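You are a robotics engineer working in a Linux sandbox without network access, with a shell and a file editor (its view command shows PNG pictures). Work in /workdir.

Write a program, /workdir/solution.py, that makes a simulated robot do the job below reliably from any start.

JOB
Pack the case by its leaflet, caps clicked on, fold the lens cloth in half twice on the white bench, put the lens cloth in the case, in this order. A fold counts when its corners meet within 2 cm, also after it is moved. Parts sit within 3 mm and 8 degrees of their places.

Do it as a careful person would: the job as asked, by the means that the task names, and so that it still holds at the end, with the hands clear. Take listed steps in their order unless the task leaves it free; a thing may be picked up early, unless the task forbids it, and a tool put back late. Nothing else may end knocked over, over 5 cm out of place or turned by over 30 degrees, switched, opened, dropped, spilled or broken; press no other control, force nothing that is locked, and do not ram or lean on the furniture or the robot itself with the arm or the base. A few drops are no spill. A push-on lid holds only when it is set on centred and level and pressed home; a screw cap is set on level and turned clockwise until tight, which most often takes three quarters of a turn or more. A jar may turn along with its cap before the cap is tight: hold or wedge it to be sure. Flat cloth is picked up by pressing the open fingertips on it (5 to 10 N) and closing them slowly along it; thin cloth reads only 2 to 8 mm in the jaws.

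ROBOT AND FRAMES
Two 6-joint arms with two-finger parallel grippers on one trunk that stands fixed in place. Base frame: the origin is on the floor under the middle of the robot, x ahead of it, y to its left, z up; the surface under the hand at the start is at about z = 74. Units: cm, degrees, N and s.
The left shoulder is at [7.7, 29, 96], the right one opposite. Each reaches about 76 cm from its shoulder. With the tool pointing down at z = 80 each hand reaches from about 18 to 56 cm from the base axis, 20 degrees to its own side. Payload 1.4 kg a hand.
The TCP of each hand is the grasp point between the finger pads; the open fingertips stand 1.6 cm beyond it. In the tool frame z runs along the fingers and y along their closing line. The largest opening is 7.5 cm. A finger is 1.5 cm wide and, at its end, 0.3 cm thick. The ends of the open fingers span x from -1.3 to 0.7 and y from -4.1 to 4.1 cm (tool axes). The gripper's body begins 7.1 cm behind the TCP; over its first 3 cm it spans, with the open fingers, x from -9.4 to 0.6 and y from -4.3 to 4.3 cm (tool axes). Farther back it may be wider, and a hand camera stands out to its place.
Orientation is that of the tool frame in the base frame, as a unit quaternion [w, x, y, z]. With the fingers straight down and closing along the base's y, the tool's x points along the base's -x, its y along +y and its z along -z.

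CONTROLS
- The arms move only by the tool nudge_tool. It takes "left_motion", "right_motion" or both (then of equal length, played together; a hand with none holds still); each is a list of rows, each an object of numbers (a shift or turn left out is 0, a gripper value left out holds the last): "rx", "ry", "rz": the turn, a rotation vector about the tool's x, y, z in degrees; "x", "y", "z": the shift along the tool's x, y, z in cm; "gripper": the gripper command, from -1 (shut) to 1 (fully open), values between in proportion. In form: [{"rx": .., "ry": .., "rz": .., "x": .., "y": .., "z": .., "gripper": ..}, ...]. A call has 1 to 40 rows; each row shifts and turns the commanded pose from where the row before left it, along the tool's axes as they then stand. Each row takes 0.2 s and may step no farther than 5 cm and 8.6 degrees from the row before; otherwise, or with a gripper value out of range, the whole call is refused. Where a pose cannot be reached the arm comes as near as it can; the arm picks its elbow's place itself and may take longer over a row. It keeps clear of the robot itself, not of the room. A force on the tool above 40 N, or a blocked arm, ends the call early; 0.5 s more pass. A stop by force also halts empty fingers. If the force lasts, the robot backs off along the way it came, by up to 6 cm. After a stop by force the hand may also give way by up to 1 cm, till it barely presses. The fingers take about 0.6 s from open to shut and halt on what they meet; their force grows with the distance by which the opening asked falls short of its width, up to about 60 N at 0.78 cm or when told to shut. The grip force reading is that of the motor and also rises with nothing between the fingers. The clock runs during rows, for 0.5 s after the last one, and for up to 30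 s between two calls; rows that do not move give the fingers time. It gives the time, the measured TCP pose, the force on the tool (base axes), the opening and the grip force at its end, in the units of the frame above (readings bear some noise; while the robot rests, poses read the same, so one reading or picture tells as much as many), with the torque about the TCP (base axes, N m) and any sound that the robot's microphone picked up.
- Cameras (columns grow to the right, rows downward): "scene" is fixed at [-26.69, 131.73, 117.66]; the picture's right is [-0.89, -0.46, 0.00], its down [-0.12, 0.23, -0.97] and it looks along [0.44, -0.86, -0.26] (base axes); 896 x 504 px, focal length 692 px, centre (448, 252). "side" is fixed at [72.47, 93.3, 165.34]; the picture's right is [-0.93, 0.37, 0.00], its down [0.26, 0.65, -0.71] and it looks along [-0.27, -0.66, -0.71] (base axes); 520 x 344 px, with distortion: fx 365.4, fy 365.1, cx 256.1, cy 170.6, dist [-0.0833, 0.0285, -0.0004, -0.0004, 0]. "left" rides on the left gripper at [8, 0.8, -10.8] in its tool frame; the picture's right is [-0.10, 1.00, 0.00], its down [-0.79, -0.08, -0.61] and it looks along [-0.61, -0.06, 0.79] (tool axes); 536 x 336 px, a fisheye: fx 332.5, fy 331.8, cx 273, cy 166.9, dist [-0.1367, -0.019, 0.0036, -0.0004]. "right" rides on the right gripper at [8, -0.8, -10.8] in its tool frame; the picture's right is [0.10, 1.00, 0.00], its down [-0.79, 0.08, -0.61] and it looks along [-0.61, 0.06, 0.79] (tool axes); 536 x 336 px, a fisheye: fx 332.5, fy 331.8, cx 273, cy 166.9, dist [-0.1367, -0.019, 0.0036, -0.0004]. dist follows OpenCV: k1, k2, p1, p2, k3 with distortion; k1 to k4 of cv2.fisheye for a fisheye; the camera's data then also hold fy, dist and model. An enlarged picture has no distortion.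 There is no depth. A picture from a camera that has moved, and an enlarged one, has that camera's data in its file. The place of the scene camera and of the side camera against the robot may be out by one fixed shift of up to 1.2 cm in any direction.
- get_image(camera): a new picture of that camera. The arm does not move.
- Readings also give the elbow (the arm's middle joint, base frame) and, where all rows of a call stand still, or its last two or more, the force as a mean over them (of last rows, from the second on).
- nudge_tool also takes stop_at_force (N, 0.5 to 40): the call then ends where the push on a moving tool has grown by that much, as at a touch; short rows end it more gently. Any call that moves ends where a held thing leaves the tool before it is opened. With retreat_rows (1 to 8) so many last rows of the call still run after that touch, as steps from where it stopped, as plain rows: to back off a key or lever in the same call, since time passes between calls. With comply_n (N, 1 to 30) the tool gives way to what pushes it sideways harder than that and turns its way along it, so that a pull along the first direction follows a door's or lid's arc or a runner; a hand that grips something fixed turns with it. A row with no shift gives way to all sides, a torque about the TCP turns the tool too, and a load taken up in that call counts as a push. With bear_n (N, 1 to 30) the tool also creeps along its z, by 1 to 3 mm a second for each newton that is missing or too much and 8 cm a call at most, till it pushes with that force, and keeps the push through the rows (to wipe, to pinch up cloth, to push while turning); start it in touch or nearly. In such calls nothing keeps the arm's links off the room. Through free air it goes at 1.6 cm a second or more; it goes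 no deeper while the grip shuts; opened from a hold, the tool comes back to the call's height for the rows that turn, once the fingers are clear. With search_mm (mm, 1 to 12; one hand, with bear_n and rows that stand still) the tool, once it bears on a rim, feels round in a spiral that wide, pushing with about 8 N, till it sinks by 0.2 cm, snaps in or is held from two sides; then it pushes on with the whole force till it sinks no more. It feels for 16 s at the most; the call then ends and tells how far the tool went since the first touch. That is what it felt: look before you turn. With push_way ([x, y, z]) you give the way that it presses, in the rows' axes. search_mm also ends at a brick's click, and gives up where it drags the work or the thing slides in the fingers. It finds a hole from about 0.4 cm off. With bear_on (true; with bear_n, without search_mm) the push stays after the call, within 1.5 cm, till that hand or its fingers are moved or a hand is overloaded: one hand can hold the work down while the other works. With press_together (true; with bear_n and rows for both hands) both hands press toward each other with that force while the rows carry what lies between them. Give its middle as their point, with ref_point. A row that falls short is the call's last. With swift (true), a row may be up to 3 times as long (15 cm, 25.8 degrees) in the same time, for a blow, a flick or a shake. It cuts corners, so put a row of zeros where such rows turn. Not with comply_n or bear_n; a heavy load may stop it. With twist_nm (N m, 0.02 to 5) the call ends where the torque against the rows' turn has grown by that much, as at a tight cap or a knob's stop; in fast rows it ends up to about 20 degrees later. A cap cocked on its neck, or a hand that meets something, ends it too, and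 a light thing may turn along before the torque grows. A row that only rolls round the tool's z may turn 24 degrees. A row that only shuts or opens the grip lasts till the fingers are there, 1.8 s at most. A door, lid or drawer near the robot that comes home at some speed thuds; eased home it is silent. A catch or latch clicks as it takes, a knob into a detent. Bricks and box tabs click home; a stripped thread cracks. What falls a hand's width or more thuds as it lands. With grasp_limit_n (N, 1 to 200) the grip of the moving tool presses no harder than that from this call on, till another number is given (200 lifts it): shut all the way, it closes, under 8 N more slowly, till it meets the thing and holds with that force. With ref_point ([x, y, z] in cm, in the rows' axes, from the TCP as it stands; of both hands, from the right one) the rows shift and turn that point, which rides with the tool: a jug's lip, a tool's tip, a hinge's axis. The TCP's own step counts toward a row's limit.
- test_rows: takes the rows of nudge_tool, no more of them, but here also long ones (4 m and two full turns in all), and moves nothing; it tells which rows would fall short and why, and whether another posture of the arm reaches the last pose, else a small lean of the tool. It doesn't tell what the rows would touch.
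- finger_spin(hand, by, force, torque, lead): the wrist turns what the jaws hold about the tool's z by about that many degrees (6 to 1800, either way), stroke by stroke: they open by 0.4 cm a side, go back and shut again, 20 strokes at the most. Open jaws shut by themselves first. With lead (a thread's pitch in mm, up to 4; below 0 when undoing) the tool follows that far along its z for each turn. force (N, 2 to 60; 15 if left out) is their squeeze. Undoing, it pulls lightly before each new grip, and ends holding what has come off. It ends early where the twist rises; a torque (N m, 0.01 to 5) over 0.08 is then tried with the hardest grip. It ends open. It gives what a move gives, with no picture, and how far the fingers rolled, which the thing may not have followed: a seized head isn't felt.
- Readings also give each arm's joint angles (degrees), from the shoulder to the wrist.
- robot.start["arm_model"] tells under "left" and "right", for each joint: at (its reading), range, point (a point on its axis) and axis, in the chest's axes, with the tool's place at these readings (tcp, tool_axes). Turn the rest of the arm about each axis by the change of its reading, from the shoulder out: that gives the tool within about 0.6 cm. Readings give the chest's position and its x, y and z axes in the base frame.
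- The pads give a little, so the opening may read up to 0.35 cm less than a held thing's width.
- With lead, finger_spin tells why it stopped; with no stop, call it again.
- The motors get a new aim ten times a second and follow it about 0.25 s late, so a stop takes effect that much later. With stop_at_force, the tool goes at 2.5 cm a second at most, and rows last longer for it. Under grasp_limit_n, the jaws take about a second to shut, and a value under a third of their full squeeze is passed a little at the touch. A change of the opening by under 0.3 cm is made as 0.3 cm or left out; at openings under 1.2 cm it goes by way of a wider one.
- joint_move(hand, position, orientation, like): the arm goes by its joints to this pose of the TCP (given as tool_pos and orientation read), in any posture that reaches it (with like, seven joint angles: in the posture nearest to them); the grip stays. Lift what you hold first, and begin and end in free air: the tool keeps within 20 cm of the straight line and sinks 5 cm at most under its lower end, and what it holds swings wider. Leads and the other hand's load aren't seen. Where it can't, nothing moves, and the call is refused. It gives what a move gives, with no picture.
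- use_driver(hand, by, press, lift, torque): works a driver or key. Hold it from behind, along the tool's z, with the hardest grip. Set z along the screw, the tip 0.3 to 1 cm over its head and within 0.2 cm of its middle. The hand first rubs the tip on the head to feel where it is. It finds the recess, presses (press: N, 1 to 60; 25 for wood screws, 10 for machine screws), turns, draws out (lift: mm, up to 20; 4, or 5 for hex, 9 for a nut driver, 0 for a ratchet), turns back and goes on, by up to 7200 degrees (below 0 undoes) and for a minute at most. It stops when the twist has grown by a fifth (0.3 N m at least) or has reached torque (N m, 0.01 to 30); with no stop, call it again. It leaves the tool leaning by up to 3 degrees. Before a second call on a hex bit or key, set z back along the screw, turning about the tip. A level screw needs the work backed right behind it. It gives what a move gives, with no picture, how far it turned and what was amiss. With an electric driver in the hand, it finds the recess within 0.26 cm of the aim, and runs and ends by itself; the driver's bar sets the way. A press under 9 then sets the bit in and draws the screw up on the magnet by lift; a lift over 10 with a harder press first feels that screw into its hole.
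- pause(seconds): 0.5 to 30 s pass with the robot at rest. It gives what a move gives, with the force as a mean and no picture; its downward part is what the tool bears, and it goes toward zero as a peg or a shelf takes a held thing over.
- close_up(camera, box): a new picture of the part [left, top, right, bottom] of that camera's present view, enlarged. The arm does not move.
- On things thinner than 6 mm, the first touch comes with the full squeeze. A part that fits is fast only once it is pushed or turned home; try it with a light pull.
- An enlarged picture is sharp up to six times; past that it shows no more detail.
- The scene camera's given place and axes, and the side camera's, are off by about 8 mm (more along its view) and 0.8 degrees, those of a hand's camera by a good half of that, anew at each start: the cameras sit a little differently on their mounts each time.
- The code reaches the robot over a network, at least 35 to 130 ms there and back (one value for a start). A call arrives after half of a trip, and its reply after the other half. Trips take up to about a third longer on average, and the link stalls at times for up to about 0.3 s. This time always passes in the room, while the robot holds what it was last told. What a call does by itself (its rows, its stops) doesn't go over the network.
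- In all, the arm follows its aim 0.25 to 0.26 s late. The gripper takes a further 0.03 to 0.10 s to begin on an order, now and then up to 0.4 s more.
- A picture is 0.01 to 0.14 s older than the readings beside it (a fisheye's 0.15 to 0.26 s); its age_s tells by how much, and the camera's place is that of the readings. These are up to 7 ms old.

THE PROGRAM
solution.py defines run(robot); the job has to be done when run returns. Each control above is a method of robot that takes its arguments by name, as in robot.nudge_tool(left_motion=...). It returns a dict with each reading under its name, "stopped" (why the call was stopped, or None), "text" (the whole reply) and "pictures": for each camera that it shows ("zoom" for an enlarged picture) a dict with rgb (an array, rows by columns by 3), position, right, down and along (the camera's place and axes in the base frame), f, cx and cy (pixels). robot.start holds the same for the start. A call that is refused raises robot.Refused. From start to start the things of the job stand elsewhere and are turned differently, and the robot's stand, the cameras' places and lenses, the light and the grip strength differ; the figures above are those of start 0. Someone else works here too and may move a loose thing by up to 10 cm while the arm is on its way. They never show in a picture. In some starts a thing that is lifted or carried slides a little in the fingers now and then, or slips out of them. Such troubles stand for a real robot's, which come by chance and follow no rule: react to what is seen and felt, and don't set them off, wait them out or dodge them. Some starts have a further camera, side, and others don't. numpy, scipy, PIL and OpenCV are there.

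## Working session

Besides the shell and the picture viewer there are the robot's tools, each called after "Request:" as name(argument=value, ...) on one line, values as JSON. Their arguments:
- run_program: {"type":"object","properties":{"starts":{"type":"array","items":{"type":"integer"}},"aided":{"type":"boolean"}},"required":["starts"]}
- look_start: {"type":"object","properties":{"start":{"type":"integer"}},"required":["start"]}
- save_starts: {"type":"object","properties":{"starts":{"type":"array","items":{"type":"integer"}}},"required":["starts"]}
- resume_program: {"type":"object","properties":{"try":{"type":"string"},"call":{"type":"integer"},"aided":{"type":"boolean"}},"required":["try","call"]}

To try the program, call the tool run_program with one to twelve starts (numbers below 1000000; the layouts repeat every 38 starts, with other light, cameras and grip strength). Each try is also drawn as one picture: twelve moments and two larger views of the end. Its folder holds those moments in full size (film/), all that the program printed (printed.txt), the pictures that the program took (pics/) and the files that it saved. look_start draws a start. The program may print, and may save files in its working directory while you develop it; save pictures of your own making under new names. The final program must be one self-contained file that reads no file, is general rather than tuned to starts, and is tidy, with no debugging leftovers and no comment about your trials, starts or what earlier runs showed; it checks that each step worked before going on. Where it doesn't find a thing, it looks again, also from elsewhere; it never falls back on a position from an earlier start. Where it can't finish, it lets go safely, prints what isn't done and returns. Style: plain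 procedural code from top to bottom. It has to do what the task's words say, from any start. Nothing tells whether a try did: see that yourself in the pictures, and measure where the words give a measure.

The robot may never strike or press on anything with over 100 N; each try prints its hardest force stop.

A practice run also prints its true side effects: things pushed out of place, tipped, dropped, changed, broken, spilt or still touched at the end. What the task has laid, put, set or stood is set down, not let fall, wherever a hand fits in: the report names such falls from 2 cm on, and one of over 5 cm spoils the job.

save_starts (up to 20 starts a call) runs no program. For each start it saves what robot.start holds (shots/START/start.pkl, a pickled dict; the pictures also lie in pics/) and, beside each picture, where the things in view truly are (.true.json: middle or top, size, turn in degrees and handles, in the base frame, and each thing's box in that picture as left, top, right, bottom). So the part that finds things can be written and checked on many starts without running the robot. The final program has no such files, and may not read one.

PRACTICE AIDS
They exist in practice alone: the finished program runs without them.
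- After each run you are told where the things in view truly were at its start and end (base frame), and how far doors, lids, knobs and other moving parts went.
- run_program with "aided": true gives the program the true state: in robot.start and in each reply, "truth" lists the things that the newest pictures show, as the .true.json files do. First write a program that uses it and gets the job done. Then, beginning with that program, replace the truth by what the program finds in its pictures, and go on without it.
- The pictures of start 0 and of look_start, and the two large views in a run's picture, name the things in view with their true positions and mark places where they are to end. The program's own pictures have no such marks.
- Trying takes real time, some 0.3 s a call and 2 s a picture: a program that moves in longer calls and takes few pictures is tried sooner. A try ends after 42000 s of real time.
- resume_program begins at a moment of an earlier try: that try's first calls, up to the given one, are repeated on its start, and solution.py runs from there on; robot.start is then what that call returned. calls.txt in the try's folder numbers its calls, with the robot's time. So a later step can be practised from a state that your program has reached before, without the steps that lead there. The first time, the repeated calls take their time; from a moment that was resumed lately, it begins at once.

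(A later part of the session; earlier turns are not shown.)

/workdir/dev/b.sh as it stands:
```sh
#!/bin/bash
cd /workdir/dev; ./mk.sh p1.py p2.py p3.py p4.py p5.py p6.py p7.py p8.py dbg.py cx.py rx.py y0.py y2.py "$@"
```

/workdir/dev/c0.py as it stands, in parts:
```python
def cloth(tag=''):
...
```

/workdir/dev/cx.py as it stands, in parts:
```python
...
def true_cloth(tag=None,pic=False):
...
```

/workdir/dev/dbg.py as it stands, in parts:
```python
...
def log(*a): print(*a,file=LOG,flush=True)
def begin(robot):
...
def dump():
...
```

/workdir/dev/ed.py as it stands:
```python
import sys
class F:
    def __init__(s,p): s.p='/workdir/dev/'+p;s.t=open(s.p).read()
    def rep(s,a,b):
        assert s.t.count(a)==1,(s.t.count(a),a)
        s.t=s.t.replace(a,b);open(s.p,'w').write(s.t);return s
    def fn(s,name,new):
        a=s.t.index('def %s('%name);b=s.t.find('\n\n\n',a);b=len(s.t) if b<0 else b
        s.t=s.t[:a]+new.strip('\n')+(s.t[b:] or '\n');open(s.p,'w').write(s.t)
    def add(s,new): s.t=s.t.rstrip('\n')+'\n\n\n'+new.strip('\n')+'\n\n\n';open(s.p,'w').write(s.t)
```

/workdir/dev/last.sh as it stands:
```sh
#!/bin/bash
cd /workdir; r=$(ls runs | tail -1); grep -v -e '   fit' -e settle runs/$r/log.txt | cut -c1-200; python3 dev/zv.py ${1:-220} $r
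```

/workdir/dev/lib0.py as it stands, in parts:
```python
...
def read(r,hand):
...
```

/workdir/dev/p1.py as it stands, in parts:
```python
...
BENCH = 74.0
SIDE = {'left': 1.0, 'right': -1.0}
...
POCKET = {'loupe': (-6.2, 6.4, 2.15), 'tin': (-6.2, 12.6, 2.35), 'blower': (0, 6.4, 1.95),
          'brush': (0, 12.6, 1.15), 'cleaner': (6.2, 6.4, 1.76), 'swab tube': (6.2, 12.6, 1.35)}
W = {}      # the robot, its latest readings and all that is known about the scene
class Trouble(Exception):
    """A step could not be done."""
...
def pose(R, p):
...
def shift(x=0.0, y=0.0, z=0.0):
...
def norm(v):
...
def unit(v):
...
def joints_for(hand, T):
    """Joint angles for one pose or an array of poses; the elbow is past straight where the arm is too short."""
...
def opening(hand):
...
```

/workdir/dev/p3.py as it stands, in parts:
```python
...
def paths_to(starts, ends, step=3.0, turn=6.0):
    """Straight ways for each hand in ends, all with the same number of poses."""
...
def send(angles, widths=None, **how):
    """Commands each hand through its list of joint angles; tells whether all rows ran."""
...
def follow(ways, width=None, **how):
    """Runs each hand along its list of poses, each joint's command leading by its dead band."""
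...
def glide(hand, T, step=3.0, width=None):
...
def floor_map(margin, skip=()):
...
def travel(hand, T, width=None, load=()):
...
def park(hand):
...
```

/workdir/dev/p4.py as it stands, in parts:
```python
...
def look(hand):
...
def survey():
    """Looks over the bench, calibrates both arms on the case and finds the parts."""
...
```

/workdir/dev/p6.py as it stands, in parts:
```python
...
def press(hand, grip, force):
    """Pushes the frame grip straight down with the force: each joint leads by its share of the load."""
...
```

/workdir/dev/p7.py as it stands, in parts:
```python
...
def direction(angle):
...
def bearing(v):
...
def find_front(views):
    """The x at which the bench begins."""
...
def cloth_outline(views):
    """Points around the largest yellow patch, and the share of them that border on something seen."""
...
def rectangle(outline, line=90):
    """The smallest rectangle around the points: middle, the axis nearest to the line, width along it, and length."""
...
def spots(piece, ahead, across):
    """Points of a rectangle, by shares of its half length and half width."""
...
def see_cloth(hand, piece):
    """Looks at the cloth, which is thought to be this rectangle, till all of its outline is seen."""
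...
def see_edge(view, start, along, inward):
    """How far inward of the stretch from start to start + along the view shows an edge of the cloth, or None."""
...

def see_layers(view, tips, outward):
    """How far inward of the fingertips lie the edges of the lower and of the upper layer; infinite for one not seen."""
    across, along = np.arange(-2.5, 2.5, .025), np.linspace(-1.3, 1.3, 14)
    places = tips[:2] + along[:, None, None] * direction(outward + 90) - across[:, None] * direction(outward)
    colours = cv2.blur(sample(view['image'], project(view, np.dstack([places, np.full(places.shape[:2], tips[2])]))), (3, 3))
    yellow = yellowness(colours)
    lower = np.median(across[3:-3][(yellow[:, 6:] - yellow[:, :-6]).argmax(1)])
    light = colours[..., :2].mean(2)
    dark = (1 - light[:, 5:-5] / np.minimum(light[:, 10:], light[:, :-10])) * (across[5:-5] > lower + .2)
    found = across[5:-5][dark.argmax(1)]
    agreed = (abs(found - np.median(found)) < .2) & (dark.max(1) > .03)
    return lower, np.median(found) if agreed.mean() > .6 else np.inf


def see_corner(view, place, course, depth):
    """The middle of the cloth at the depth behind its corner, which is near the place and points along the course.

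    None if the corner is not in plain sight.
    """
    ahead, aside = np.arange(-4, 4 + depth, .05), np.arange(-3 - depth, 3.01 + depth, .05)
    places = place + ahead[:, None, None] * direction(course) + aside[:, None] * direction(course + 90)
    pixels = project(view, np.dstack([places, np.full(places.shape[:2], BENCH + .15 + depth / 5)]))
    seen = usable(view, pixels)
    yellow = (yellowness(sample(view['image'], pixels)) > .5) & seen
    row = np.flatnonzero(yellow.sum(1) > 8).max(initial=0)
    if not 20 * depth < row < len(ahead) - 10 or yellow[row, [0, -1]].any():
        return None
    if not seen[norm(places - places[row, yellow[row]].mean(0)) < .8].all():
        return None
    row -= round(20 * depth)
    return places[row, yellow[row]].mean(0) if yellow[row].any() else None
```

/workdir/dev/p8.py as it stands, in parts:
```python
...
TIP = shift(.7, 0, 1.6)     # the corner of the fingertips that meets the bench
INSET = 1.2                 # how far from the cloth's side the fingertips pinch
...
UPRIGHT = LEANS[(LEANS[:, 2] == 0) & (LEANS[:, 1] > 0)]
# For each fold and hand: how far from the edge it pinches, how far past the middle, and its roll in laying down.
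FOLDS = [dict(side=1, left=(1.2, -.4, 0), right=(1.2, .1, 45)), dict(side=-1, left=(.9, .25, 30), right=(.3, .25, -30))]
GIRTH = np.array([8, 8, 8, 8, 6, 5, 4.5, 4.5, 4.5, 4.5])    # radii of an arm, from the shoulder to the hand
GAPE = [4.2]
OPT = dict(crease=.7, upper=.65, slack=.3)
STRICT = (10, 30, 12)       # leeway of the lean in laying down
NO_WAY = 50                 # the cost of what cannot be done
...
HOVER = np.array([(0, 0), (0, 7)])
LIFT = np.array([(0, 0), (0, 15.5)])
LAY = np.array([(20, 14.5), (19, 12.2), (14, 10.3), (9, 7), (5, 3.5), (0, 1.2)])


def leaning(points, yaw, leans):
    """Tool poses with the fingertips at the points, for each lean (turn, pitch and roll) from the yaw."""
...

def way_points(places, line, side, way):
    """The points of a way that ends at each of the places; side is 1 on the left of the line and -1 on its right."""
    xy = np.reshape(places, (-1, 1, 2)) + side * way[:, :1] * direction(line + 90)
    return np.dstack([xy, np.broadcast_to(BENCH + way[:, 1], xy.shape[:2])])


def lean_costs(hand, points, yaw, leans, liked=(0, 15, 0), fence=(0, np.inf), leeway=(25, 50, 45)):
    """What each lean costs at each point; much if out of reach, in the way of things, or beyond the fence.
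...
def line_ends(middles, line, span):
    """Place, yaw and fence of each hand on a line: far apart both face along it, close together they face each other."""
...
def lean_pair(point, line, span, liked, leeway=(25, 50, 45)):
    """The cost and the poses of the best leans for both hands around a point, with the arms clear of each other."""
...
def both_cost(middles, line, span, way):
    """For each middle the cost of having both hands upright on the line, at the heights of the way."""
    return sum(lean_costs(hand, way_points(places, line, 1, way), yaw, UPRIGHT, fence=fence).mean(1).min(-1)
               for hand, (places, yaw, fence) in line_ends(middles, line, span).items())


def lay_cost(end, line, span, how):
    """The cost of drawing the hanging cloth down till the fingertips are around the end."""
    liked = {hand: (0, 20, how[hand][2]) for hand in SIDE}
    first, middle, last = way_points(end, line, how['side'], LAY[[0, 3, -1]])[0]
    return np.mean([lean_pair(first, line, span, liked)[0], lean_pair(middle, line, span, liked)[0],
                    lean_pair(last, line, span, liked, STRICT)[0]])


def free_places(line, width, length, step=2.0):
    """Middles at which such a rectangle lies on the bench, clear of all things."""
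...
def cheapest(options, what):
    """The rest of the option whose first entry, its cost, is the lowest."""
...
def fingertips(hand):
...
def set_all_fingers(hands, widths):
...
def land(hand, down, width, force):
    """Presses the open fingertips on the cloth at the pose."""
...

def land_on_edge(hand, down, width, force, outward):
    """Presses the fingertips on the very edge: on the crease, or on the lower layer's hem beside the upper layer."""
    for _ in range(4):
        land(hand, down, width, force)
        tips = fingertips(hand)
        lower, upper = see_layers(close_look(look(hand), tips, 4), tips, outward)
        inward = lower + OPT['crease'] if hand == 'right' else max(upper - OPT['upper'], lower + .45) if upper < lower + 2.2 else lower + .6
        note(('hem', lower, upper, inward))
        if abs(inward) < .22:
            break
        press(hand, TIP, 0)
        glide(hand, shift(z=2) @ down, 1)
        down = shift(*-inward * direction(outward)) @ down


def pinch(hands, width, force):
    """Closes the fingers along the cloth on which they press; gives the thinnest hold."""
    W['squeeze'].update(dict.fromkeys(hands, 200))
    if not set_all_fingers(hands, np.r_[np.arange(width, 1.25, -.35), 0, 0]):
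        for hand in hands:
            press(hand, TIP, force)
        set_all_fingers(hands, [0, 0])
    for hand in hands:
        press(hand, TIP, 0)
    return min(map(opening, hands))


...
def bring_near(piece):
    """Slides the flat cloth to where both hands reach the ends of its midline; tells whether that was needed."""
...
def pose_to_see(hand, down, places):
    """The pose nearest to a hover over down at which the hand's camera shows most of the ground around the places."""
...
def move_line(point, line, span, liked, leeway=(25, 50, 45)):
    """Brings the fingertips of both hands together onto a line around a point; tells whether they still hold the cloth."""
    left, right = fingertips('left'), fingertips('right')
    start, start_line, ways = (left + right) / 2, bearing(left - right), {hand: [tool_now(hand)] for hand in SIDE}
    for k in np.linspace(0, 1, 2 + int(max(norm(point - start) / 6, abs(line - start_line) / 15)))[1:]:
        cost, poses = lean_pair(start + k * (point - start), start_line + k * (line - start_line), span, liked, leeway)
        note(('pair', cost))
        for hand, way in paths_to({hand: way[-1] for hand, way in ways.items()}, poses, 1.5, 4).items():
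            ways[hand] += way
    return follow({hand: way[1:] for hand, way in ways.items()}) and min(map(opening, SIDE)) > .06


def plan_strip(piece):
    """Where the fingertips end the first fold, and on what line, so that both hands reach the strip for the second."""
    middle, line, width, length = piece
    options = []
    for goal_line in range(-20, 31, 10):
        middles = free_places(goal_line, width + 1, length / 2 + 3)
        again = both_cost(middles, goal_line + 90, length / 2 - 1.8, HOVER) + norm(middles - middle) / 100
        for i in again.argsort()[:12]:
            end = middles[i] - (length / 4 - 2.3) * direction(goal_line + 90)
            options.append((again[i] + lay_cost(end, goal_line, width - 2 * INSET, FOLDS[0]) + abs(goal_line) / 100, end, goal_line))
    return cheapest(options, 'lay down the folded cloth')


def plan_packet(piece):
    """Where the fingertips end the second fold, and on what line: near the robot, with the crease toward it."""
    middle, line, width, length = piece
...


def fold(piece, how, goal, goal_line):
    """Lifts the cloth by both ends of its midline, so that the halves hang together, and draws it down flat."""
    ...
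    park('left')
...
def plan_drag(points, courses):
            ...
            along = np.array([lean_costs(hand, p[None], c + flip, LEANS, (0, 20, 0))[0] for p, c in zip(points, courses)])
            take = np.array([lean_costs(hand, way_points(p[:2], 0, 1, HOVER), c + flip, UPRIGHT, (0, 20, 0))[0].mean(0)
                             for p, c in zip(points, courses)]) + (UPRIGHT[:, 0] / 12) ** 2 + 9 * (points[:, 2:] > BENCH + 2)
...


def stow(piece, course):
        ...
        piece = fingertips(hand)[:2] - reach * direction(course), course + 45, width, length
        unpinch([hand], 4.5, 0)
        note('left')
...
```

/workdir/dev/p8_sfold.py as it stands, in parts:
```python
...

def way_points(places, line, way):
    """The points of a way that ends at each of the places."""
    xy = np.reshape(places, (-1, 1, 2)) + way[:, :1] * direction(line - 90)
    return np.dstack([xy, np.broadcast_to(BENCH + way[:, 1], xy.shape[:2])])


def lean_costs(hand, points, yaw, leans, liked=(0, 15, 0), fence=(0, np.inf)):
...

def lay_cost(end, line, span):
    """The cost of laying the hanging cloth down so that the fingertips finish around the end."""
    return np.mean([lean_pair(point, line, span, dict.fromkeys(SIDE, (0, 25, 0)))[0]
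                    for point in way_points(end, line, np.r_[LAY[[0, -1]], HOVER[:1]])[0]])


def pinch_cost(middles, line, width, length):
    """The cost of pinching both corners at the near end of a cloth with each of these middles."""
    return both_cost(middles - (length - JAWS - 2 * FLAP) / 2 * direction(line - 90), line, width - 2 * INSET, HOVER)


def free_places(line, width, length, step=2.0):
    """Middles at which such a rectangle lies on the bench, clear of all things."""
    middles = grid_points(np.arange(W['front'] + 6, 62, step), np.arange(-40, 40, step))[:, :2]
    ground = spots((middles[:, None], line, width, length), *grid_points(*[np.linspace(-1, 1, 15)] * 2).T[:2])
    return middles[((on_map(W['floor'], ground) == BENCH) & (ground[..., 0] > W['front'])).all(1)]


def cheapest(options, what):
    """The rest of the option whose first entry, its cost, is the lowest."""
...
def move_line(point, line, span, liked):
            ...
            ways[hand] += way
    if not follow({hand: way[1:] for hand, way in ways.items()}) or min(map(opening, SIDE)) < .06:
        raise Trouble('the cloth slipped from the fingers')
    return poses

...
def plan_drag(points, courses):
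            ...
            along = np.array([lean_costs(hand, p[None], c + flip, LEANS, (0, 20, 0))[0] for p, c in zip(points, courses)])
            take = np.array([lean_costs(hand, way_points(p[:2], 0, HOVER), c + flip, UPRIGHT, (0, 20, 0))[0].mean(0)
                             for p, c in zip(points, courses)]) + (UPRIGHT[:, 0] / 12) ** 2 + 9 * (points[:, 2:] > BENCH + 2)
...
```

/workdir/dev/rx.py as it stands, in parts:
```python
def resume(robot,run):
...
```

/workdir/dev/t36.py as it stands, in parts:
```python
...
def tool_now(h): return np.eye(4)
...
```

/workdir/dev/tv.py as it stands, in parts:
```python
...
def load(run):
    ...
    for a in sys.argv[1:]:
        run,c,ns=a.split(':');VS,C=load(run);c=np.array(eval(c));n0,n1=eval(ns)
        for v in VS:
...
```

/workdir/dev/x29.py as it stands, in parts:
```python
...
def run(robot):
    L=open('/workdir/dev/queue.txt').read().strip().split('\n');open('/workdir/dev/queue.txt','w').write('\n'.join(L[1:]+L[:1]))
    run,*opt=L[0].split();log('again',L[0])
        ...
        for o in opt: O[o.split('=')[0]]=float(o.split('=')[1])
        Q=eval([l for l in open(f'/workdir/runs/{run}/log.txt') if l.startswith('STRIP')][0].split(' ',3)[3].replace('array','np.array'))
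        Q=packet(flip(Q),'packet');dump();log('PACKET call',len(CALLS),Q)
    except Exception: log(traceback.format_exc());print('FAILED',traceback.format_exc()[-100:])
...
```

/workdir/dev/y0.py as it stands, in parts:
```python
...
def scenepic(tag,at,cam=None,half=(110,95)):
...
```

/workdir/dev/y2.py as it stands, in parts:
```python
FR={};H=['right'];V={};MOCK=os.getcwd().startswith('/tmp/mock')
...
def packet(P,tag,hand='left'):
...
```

```bash
cd /workdir/dev; cp p8.py p8_v5.py; cp p7.py p7_v5.py; python3 - <<'EOF'
from ed import *
f=F('p8.py')
f.rep(f.t[f.t.index("# For each fold and hand"):f.t.index("GIRTH =")],"""# First fold: how far past the middle each hand pinches, and its roll in laying down.
PAST, ROLL = {'left': -.4, 'right': .1}, {'left': 0, 'right': 45}
""")
f.rep("GAPE = [4.2]\nOPT = dict(crease=.7, upper=.65, slack=.3)\n","OPT = dict(gape=5.0, out=.7, hook=0.0, side=0.0, pull=None, endz=1.0)\n")
f.rep("LIFT = np.array([(0, 0), (0, 15.5)])\n","")
f.rep("(5, 3.5), (0, 1.2)])\n","""(5, 3.5), (0, 1.2)])
# Second fold: how far the strip is first drawn in, and how far back and how high the hands go for that.
PULLS = np.array([(0, -5, 6), (4, 0, 10), (7, 0, 13), (10, 3, 13), (13, 6, 13)])
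""")
f.fn('way_points','''
def way_points(places, line, way):
    """The points of a way that ends at each of the places, coming from the left of the line."""
    xy = np.reshape(places, (-1, 1, 2)) + way[:, :1] * direction(line + 90)
    return np.dstack([xy, np.broadcast_to(BENCH + way[:, 1], xy.shape[:2])])
''')
f.t=f.t.replace("way_points(places, line, 1, way)","way_points(places, line, way)").replace("way_points(p[:2], 0, 1, HOVER)","way_points(p[:2], 0, HOVER)")
f.fn('lay_cost','''
def lay_cost(end, line, span):
    """The cost of drawing the hanging cloth down till the fingertips are around the end."""
    liked = {hand: (0, 20, ROLL[hand]) for hand in SIDE}
    first, middle, last = way_points(end, line, LAY[[0, 3, -1]])[0]
    return np.mean([lean_pair(first, line, span, liked)[0], lean_pair(middle, line, span, liked)[0],
                    lean_pair(last, line, span, liked, STRICT)[0]])


def flip_costs(middles, line, width, length):
    """For each of the PULLS and each middle of a strip, the cost of laying its near end on its far end."""
    ahead, span, costs = direction(line - 90), width - 2.2, []
    starts = middles - (length / 2 - 3) * ahead
    for pull, back, height in PULLS:
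        room = (middles - pull * ahead)[:, 0] - abs(ahead[1]) * width / 2 - W['front']
        costs.append(both_cost(starts - back * ahead, line, span, np.array([(0, height)])) + room / 15 + NO_WAY * (room < 2)
                     + both_cost(starts + (length - 6 - pull) * ahead, line, span, HOVER))
    return both_cost(starts - ahead, line, span, HOVER) + np.array(costs)
''')
a=f.t.index("def land_on_edge");b=f.t.index("def pinch(");f.t=f.t[:a]+f.t[b:]
f.fn('pinch','''
def pinch(hands, width, force, sweep=(0, 0, 0)):
    """Closes the fingers along the cloth on which they press; gives the thinnest hold.

    With a sweep the hands move that way meanwhile, so that the finger on that side stays where it is.
    """
    W['squeeze'].update(dict.fromkeys(hands, 200))
    widths = np.r_[np.arange(width, 1.25, -.35), 0, 0]
    steps = np.outer((width - np.maximum(widths, .6)) / 2 + .7, sweep)
    if not send({hand: [joints_for(hand, shift(*step) @ W['command'][hand]) for step in steps] for hand in hands}, widths):
        for hand in hands:
            press(hand, TIP, force)
        set_all_fingers(hands, [0, 0])
    for hand in hands:
        press(hand, TIP, 0)
    return min(map(opening, hands))
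''')
f.fn('unpinch','''
def unpinch(hands, width, sweep=(0, 0, 0)):
    """Opens the fingers and lifts them off. With a sweep only the finger on that side moves."""
    widths = np.r_[np.arange(1.3, width, .5), width]
    send({hand: [joints_for(hand, shift(*w / 2 * np.array(sweep)) @ W['command'][hand]) for w in widths] for hand in hands}, widths)
    follow(paths_to({hand: tool_now(hand) for hand in hands}, {hand: shift(z=6) @ tool_now(hand) for hand in hands}, 1))
''')
f.fn('aim','''
def upright_lean(hand, place, yaw, fence):
    return UPRIGHT[lean_costs(hand, way_points(place, 0, HOVER), yaw, UPRIGHT, fence=fence)[0].sum(0).argmin()]


def view_from_above(hand, down, places):
    """Takes a picture of the places and then hovers over the pose."""
    travel(hand, pose_to_see(hand, down, places), 4)
    view = look(hand)
    glide(hand, shift(z=4) @ down)
    return view


def aim_between(hand, down, piece):
    """Moves the pose for a pinch at the hand's side of the flat cloth till it is midway between the two corners."""
    line, place, out = piece[1], (down @ TIP)[:2, 3], direction(piece[1]) * SIDE[hand]
    corners, ahead = spots(piece, [1, -1], SIDE[hand]), direction(line - 90)
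    view = view_from_above(hand, down, corners)
    seen = [see_corner(view, corner, bearing(corner - piece[0]), 0) for corner in corners]
    edge = see_edge(view, place + INSET * out - 2.5 * ahead, 5 * ahead, -out)
    moved = [ahead @ (found - corner) for found, corner in zip(seen, corners) if found is not None]
    note(('aim', hand, *seen, edge))
    return shift(*((np.mean(moved) if moved else 0) + PAST[hand]) * ahead - (edge or 0) * out) @ down
''')
f.fn('plan_strip','''
def plan_strip(piece):
    """Where the fingertips end the first fold, and on what line, so that both hands reach the strip for the second."""
    middle, line, width, length = piece
    options = []
    for goal_line in range(-20, 31, 10):
        middles = free_places(goal_line, width + 3, length / 2 + 3)
        again = flip_costs(middles, goal_line + 90, length / 2, width).min(0) + norm(middles - middle) / 100
        for i in again.argsort()[:12]:
            end = middles[i] - (length / 4 - 2.3) * direction(goal_line + 90)
            options.append((again[i] + lay_cost(end, goal_line, width - 2 * INSET) + abs(goal_line) / 100, end, goal_line))
    return cheapest(options, 'lay down the folded cloth')
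''')
a=f.t.index("def plan_packet");b=f.t.index("def fold(");f.t=f.t[:a]+f.t[b:]
f.fn('fold','''
def fold_first(piece):
    """Lifts the cloth by both ends of its midline, so that the halves hang together, and draws it down as a strip."""
    middle, line, width, length = piece
    goal, goal_line = plan_strip(piece)
    leans, downs = {}, {}
    park('left')
    for hand, (place, yaw, fence) in line_ends(middle, line, width - 2 * INSET).items():
        leans[hand] = upright_lean(hand, place, yaw, fence)
        downs[hand] = aim_between(hand, leaning(np.r_[place, BENCH], yaw, leans[hand])[0], piece)
    note(('fold', goal, goal_line, *leans.values()))
    for hand, down in downs.items():
        land(hand, down, 4.2, 8)
    if pinch(SIDE, 4.2, 8) < .08:
        raise Trouble('the hands did not get the cloth')
    note('pinched')
    left, right = fingertips('left'), fingertips('right')
    span, rolled = norm(left - right) - .3, {hand: (0, leans[hand][1], ROLL[hand]) for hand in SIDE}
    follow(paths_to({hand: tool_now(hand) for hand in SIDE}, {hand: shift(z=3.5) @ tool_now(hand) for hand in SIDE}, 1))
    move_line((left + right) / 2 + [0, 0, 15.5], bearing(left - right), span, leans)
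    for k, point in enumerate(way_points(goal, goal_line, LAY)[0]):
        move_line(point, goal_line, span, *((leans,) if k < 1 else (rolled,) if k < 4 else (rolled, STRICT)))
    unpinch(SIDE, 3.5)
    note('rel')
    park('right')
    W['active'] = 'left'
    return goal + (length / 4 - 2.3) * direction(goal_line + 90), goal_line + 90, length / 2, width


def fold_second(piece):
    """Scoops up the strip's near end at both corners and lays it on the far end."""
    middle, line, width, length = piece
    ahead, left, gape = direction(line - 90), direction(line), OPT['gape']
    pull, back, height = cheapest(zip(flip_costs(middle[None], line, width, length)[:, 0], *PULLS.T), 'fold the strip')
    if OPT['pull'] is not None: pull, back, height = PULLS[OPT['pull']]
    leans, downs, corners = {}, {}, {}
    park('left')
    for hand, (place, yaw, fence) in line_ends(spots(piece, -1, 0) + (gape / 2 - OPT['out']) * ahead, line, width - 2.2).items():
        leans[hand], corner = upright_lean(hand, place, yaw, fence), spots(piece, -1, SIDE[hand])
        down = leaning(np.r_[place, BENCH], yaw, leans[hand] + [0, 0, 3 * SIDE[hand]])[0]
        seen = see_corner(view_from_above(hand, down, [corner]), corner, line + 90 - 45 * SIDE[hand], 0)
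        note(('aim', hand, corner, seen))
        corners[hand] = corner if seen is None else seen
        downs[hand] = shift(*corners[hand] - corner) @ down
    note(('fold', pull, *leans.values()))
    for hand, down in downs.items():
        land(hand, down, gape, 6)
    hook, inset = (fingertips('left')[:2] + gape / 2 * ahead - corners['left']) @ np.c_[ahead, -left]
    note('landed2')
    if pinch(SIDE, gape, 6, np.r_[ahead, 0]) < .08:
        raise Trouble('the hands did not get the cloth')
    note('shut2')
    start, across = (fingertips('left') + fingertips('right'))[:2] / 2, (fingertips('left') - fingertips('right'))[:2]
    span, line, run = norm(across) - .2, bearing(across), length - 2 * hook - pull
    for along, z in (1.5 - back / 10, 3), (-back, height), (run / 2 - pull / 2 + 1, max(8, height - 3)), (run - 5.5, 6):
        move_line(np.r_[start + along * ahead, BENCH + z], line, span, leans)
        note('way2')
    far = spots(piece, 1, 1) - pull * ahead
    seen = see_corner(look('left'), far, line - 45, 0)
    note(('aim', 'far', far, seen, hook, inset))
    goal = (far if seen is None else seen) - (hook + OPT['hook']) * ahead - (inset + OPT['side']) * left
    for along, z in (-2.2, 3.2), (0, 1.8), (0, OPT['endz']):
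        move_line(np.r_[goal + along * ahead - span / 2 * direction(line), BENCH + z], line, span, leans, STRICT)
    note('laid2')
    unpinch(SIDE, 6, np.r_[ahead, 0])
    note('rel2')
    park('right')
    W['active'] = 'left'
    return middle + (length / 4 - pull) * ahead, line, width, length / 2
''')
f.rep("""    return follow({hand: way[1:] for hand, way in ways.items()}) and min(map(opening, SIDE)) > .06""","""    if not follow({hand: way[1:] for hand, way in ways.items()}) or min(map(opening, SIDE)) < .06:
        raise Trouble('the cloth slipped from the fingers')""").rep('around a point; tells whether they still hold the cloth."""','around a point."""').rep("unpinch([hand], 4.5, 0)","unpinch([hand], 4.5)")
f=F('p7.py');a=f.t.index("def see_layers");b=f.t.index("def see_corner(");f.rep(f.t[a:b],"")
EOF
cat > y3.py <<'EOF'
TR={}
def st(tag,pic=False):
    r=true_cloth()
    if r is None: return
    M=np.c_[FR['u'],FR['v']];c=(r[:,:2]-FR['o'])@M;d=norm(r[:,None]-r[None])
    tp=[np.r_[(fingertips(h)[:2]-FR['o'])@M,fingertips(h)[2]-74].round(1) for h in SIDE]
    log(f'{tag:7s} u',c[:,0].round(1),'v',c[:,1].round(1),'z',(r[:,2]-74).round(1),'max',d.max().round(1),'w',opening('left'),opening('right'),*tp,len(CALLS))
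    if pic: scenepic(tag,r.mean(0)+[-4,-6,2],half=(85,50))
    return r
def frame2():
    c=true_cloth()
    if c is None: return
    c=c[:,:2];u=unit(c[0]+c[3]-c[1]-c[2]);FR.update(u=u,v=direction(bearing(u)+90),o=c[2],k=2);log('o',c[2],bearing(u));st('strip')
def note(tag):
    if type(tag)==tuple:
        if tag[0] in('fold','drag','aim','cost') or tag[0]=='pair' and tag[1]>6: log(*tag)
    elif tag.endswith('2') or tag in('nipped','left'):
        r=st(tag,tag in FR.get('pics',()))
        if tag in('rel2','left') and r is not None:
            c=(r[:,:2]-r[:,:2].mean(0))@np.c_[FR['u'],FR['v']];print(tag,'u',c[:,0].round(1),'v',c[:,1].round(1),'max',norm(r[:,None]-r[None]).max().round(1))
    elif tag=='rel':
        c=true_cloth()
        if c is None: return
        U=unit((c[1]+c[2]-c[0]-c[3])[:2]);u,v=c[:,:2]@U,c[:,:2]@direction(bearing(U)-90)
        print('fold 1 gap %.1f %.1f shear %.1f %.1f'%(v[0]-v[3],v[1]-v[2],u[0]-u[3],u[1]-u[2]))
EOF
cat > x28.py <<'EOF'
def run(robot):
    L=open('/workdir/dev/queue.txt').read().strip().split('\n');open('/workdir/dev/queue.txt','w').write('\n'.join(L[1:]+L[:1]))
    run,*opt=L[0].split();log('again',L[0])
    try:
        resume(robot,run);W['floor']=floor_map(1.5);W['active']='left'
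        for o in opt: exec(o)
        Q=eval([l for l in open(f'/workdir/runs/{run}/log.txt') if l.startswith('STRIP')][0].split(' ',3)[3].replace('array','np.array'))
        frame2();FR['pics']=('way2','laid2','rel2')
        Q=packet(fold_second(Q),'packet');dump();log('PACKET call',len(CALLS),Q)
    except Exception: log(traceback.format_exc());print('FAILED',traceback.format_exc()[-100:])
    dump()
EOF
cat > x26.py <<'EOF'
def run(robot):
    begin(robot)
    try:
        views=survey();o,whole=cloth_outline(views);W['front']=find_front(views)
        W['floor']=floor_map(1.5);P=rectangle(o)
        for attempt in range(4):
            o,views=see_cloth('left',P);P=rectangle(o)
            if attempt==3 or not bring_near(P): break
        dump();log('FLAT call',len(CALLS),P)
        Q=packet(fold_first(P),'strip');dump();log('STRIP call',len(CALLS),Q);frame2();FR['pics']=('rel2',)
        Q=packet(fold_second(Q),'packet');dump();log('PACKET call',len(CALLS),Q)
    except Exception: log(traceback.format_exc());print('FAILED',traceback.format_exc()[-100:])
    dump()
EOF
cat > t71.py <<'EOF'
from tv import *
import time
W.update(offset={h:np.zeros(6) for h in SIDE},drift={h:np.zeros(3) for h in SIDE})
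for (cx,cy) in [(48,-29.5),(48,-19.5),(48,-9.5),(53,-24.5),(53,-14.5),(53,-9.5),(58,-29.5),(58,-19.5),(58,-9.5),(63,-29.5),(63,-14.5),(63,-9.5)]:
    W['scene']={'case':shift(cx,cy,74)}
    for n,(x,y,r) in POCKET.items(): W['scene'][n]=shift(cx+x,cy+y,74.5)
    W['front']=cx-27.3;W['floor']=floor_map(1.5);t=time.time()
    end,g=plan_strip((np.array([cx-10,cy+35]),90,28.3,28.3));M=end+4.8*direction(g+90)
    print(cx,cy,M.round(),g,round(lay_cost(end,g,26),1),flip_costs(M[None],g+90,14,28.3)[:,0].round(1),round(time.time()-t,1))
EOF
python3 t71.py
```

```text
48 -29.5 [43. 10.] 20 0.1 [3.8 2.1 1.8 1.3 1.1] 5.0
48 -19.5 [43. 20.] 20 0.2 [544.9 310.8   2.6   1.7   1.3] 4.4
48 -9.5 [43. 30.] 20 0.3 [545.4 544.9 544.7 533.1   2.7] 4.1
53 -24.5 [44. 14.] 20 0.0 [513.6   2.6   1.7   1.3   0.8] 4.7
53 -14.5 [46. 22.] 0 0.1 [541.7 227.9 226.9 226.5   1.1] 4.3
53 -9.5 [48. 20.] -10 0.3 [229.6 227.3 226.8 226.5   1.2] 4.4
58 -29.5 [47.  8.] 0 0.1 [227.4   1.6   1.2   1.    0.8] 4.7
58 -19.5 [47. 16.] 0 0.1 [228.3 226.9 226.4   2.1   0.8] 4.5
58 -9.5 [47. 18.] 0 0.1 [295.3 226.9 226.5   2.1   0.8] 4.3
63 -29.5 [52. 14.] 0 0.2 [545.9   3.1   1.7   1.2   0.8] 4.6
63 -14.5 [52. 14.] 0 0.2 [545.9 228.1 226.7   2.1   0.8] 4.3
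63 -9.5 [52. 20.] 0 0.2 [546.  544.8 256.9   2.1   1.2] 3.9
```

```bash
cd /workdir/dev; ./b.sh y3.py x28.py; echo "056_start46 OPT['pull']=4" > queue.txt; grep -n "FOLDS\|LIFT\|GAPE" ../solution.py
```

```text
(no output)
```

Request:
resume_program(try="056_start46", call=106, aided=true)

```text
start 46: the program ran to its end; ended at 289 s after 60 calls; force stops 0; side effects: none; picture: runs/066_start46/film.png
truly, at the start (base frame, cm): polish tin middle [41.1, -10.8, 75.6], turned -3.0 degrees; eye loupe middle [34.8, -17.7, 75.8], turned 104.0 degrees; lens brush middle [42.3, -1.6, 77.8], turned 65.0 degrees; dust blower middle [47.3, -39.2, 78.6], turned 63.0 degrees; swab tube middle [33.3, -25.3, 77.5], turned -130.0 degrees; lens cleaner middle [42.4, -24.7, 78.1], turned -38.0 degrees; cleaner cap middle [41.7, 9.1, 75.3], turned -91.0 degrees; swab cap middle [32.6, 3.0, 74.7], turned 162.0 degrees; polish cap middle [43.9, -18.2, 74.6], turned 85.0 degrees; lens cloth middle [54.9, 33.3, 74.0], its own corners [[37.9, 45.0, 74.1], [43.1, 17.3, 74.1], [71.0, 22.0, 74.1], [65.9, 49.7, 74.1]], 100% lying open; white bench top [64.0, 8.5, 74.0], turned -90.0 degrees; case top [58.0, -15.9, 74.5], turned -90.0 degrees; blue case middle [58.0, -9.5, 75.2], turned -90.0 degrees
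truly, at the end (base frame, cm): polish tin middle [41.1, -10.8, 75.6], turned -3.0 degrees; eye loupe middle [38.0, -23.2, 75.8], turned 106.0 degrees; lens brush middle [42.3, -1.6, 77.8], turned 65.0 degrees; dust blower middle [47.3, -39.2, 78.6], turned 63.0 degrees; swab tube middle [33.3, -25.3, 77.5], turned -130.0 degrees; lens cleaner middle [42.4, -24.7, 78.1], turned -38.0 degrees; cleaner cap middle [41.7, 9.1, 75.3], turned -91.0 degrees; swab cap middle [32.6, 3.0, 74.7], turned 162.0 degrees; polish cap middle [43.9, -18.2, 74.6], turned 85.0 degrees; lens cloth middle [39.6, 23.3, 74.5], its own corners [[47.1, 30.5, 74.2], [45.1, 29.3, 75.8], [44.0, 29.4, 75.8], [46.9, 29.7, 74.1]], 28% lying open; white bench top [64.0, 8.5, 74.0], turned -90.0 degrees; case top [58.0, -15.9, 74.5], turned -90.0 degrees; blue case middle [58.0, -9.5, 75.2], turned -90.0 degrees
rel2 u [ 1.3 -0.7 -1.8  1.1] v [ 0.8 -0.4 -0.4 -0. ] max 3.7
```

```bash
cd /workdir; dev/last.sh 200
```

```text
again 056_start46 OPT['pull']=4
o [31.9 29.4] -1.1213044655667341
strip   u [28.7  0.6  0.  28.1] v [ 0.4  0.1  0.  -0.2] z [0.2 0.1 0.1 0.1] max 28.7 w 7.49 3.59 [  8.9 -10.9  16.4] [ -6.9 -75.2  24. ] 4
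cost fold the strip 1.0
cost look at the cloth 0.7
aim right [31.75 16.  ] [31.63 16.62]
cost look at the cloth 0.7
aim left [31.75 30.  ] [31.86 29.82]
fold 13 [ 0. 35.  0.] [ 0. 25.  0.]
landed2 u [28.7  0.6  0.  28.1] v [ 0.4  0.1  0.  -0.2] z [0.2 0.1 0.1 0.1] max 28.7 w 4.95 4.95 [ 1.6 -0.5 -0.3] [  1.7 -11.8   0.1] 20
shut2   u [28.2  3.2  3.2 27.7] v [ 0.1 -0.1 -0.1 -0.5] z [0.2 0.3 0.1 0.1] max 25.0 w 0.43 0.47 [ 3.1 -0.6 -0.3] [  2.8 -11.6   0.2] 23
way2    u [28.2  4.   4.  27.7] v [ 0.1 -0.2 -0.3 -0.6] z [0.2 3.6 3.3 0.1] max 24.4 w 0.43 0.43 [ 3.9 -0.7  3. ] [  3.4 -11.5   2.7] 24
way2    u [15.2 -2.7 -2.7 15. ] v [ 1.4 -0.5 -0.6  0.7] z [ 0.2 13.8 13.4  0.1] max 22.5 w 0.43 0.43 [-2.8 -0.9 13.1] [ -3.2 -11.6  12.8] 25
way2    u [15.1  0.7  0.7 14.9] v [ 1.4 -0.4 -0.5  0.7] z [ 0.2 10.5 10.2  0.1] max 17.8 w 0.43 0.43 [ 0.6 -0.9  9.8] [  0.1 -11.9   9.4] 26
way2    u [15.   4.2  4.2 14.9] v [ 1.4 -0.3 -0.4  0.7] z [0.2 6.5 6.2 0.1] max 12.6 w 0.43 0.43 [ 4.1 -0.8  5.8] [  3.5 -11.6   5.6] 27
aim far [46.75 30.  ] None 4.155611924370316 1.0014810499813611
laid2   u [15.2 10.8 10.8 15. ] v [1.4 0.3 0.2 0.6] z [0.2 1.6 1.3 0.1] max 4.7 w 0.43 0.43 [10.7 -0.2  0.9] [ 10.1 -11.    1. ] 31
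rel2    u [15.2 13.2 12.1 15. ] v [1.4 0.2 0.2 0.6] z [0.2 1.8 1.8 0.1] max 3.7 w 6.12 5.81 [14.1  0.2  6.7] [ 12.7 -10.9   6.4] 33
packet rect [39.47 23.71] [88.6  14.31 13.79] 2
PACKET call 38 (array([39.47, 23.71]), 88.60282135009766, 14.312665939331055, 13.794528007507324)
```

View /workdir/v/a.png

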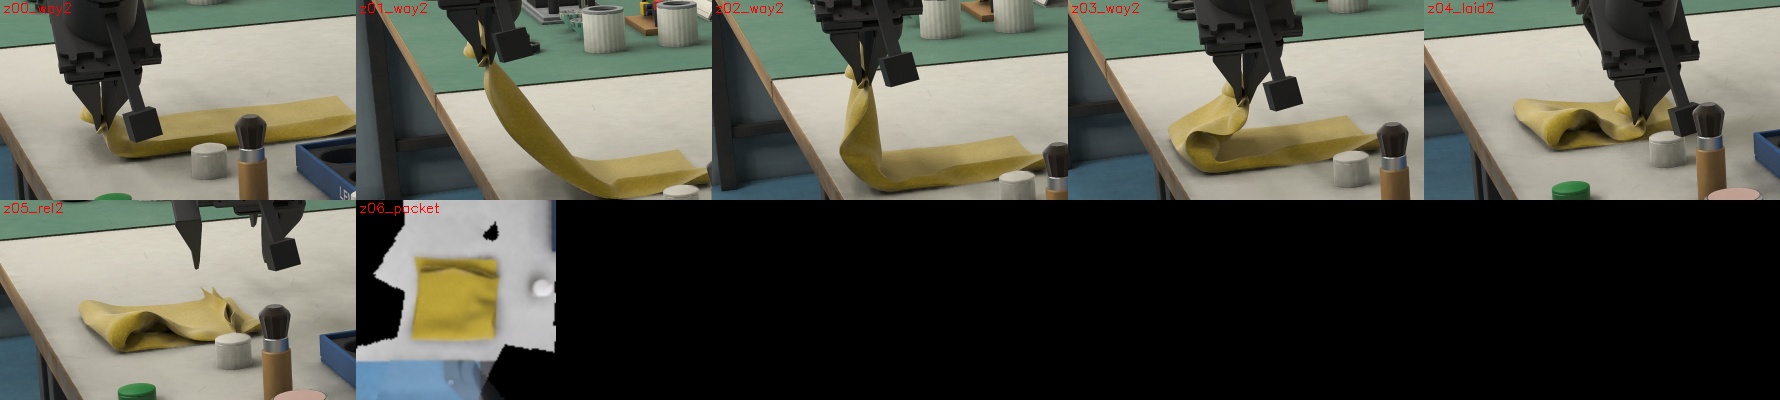

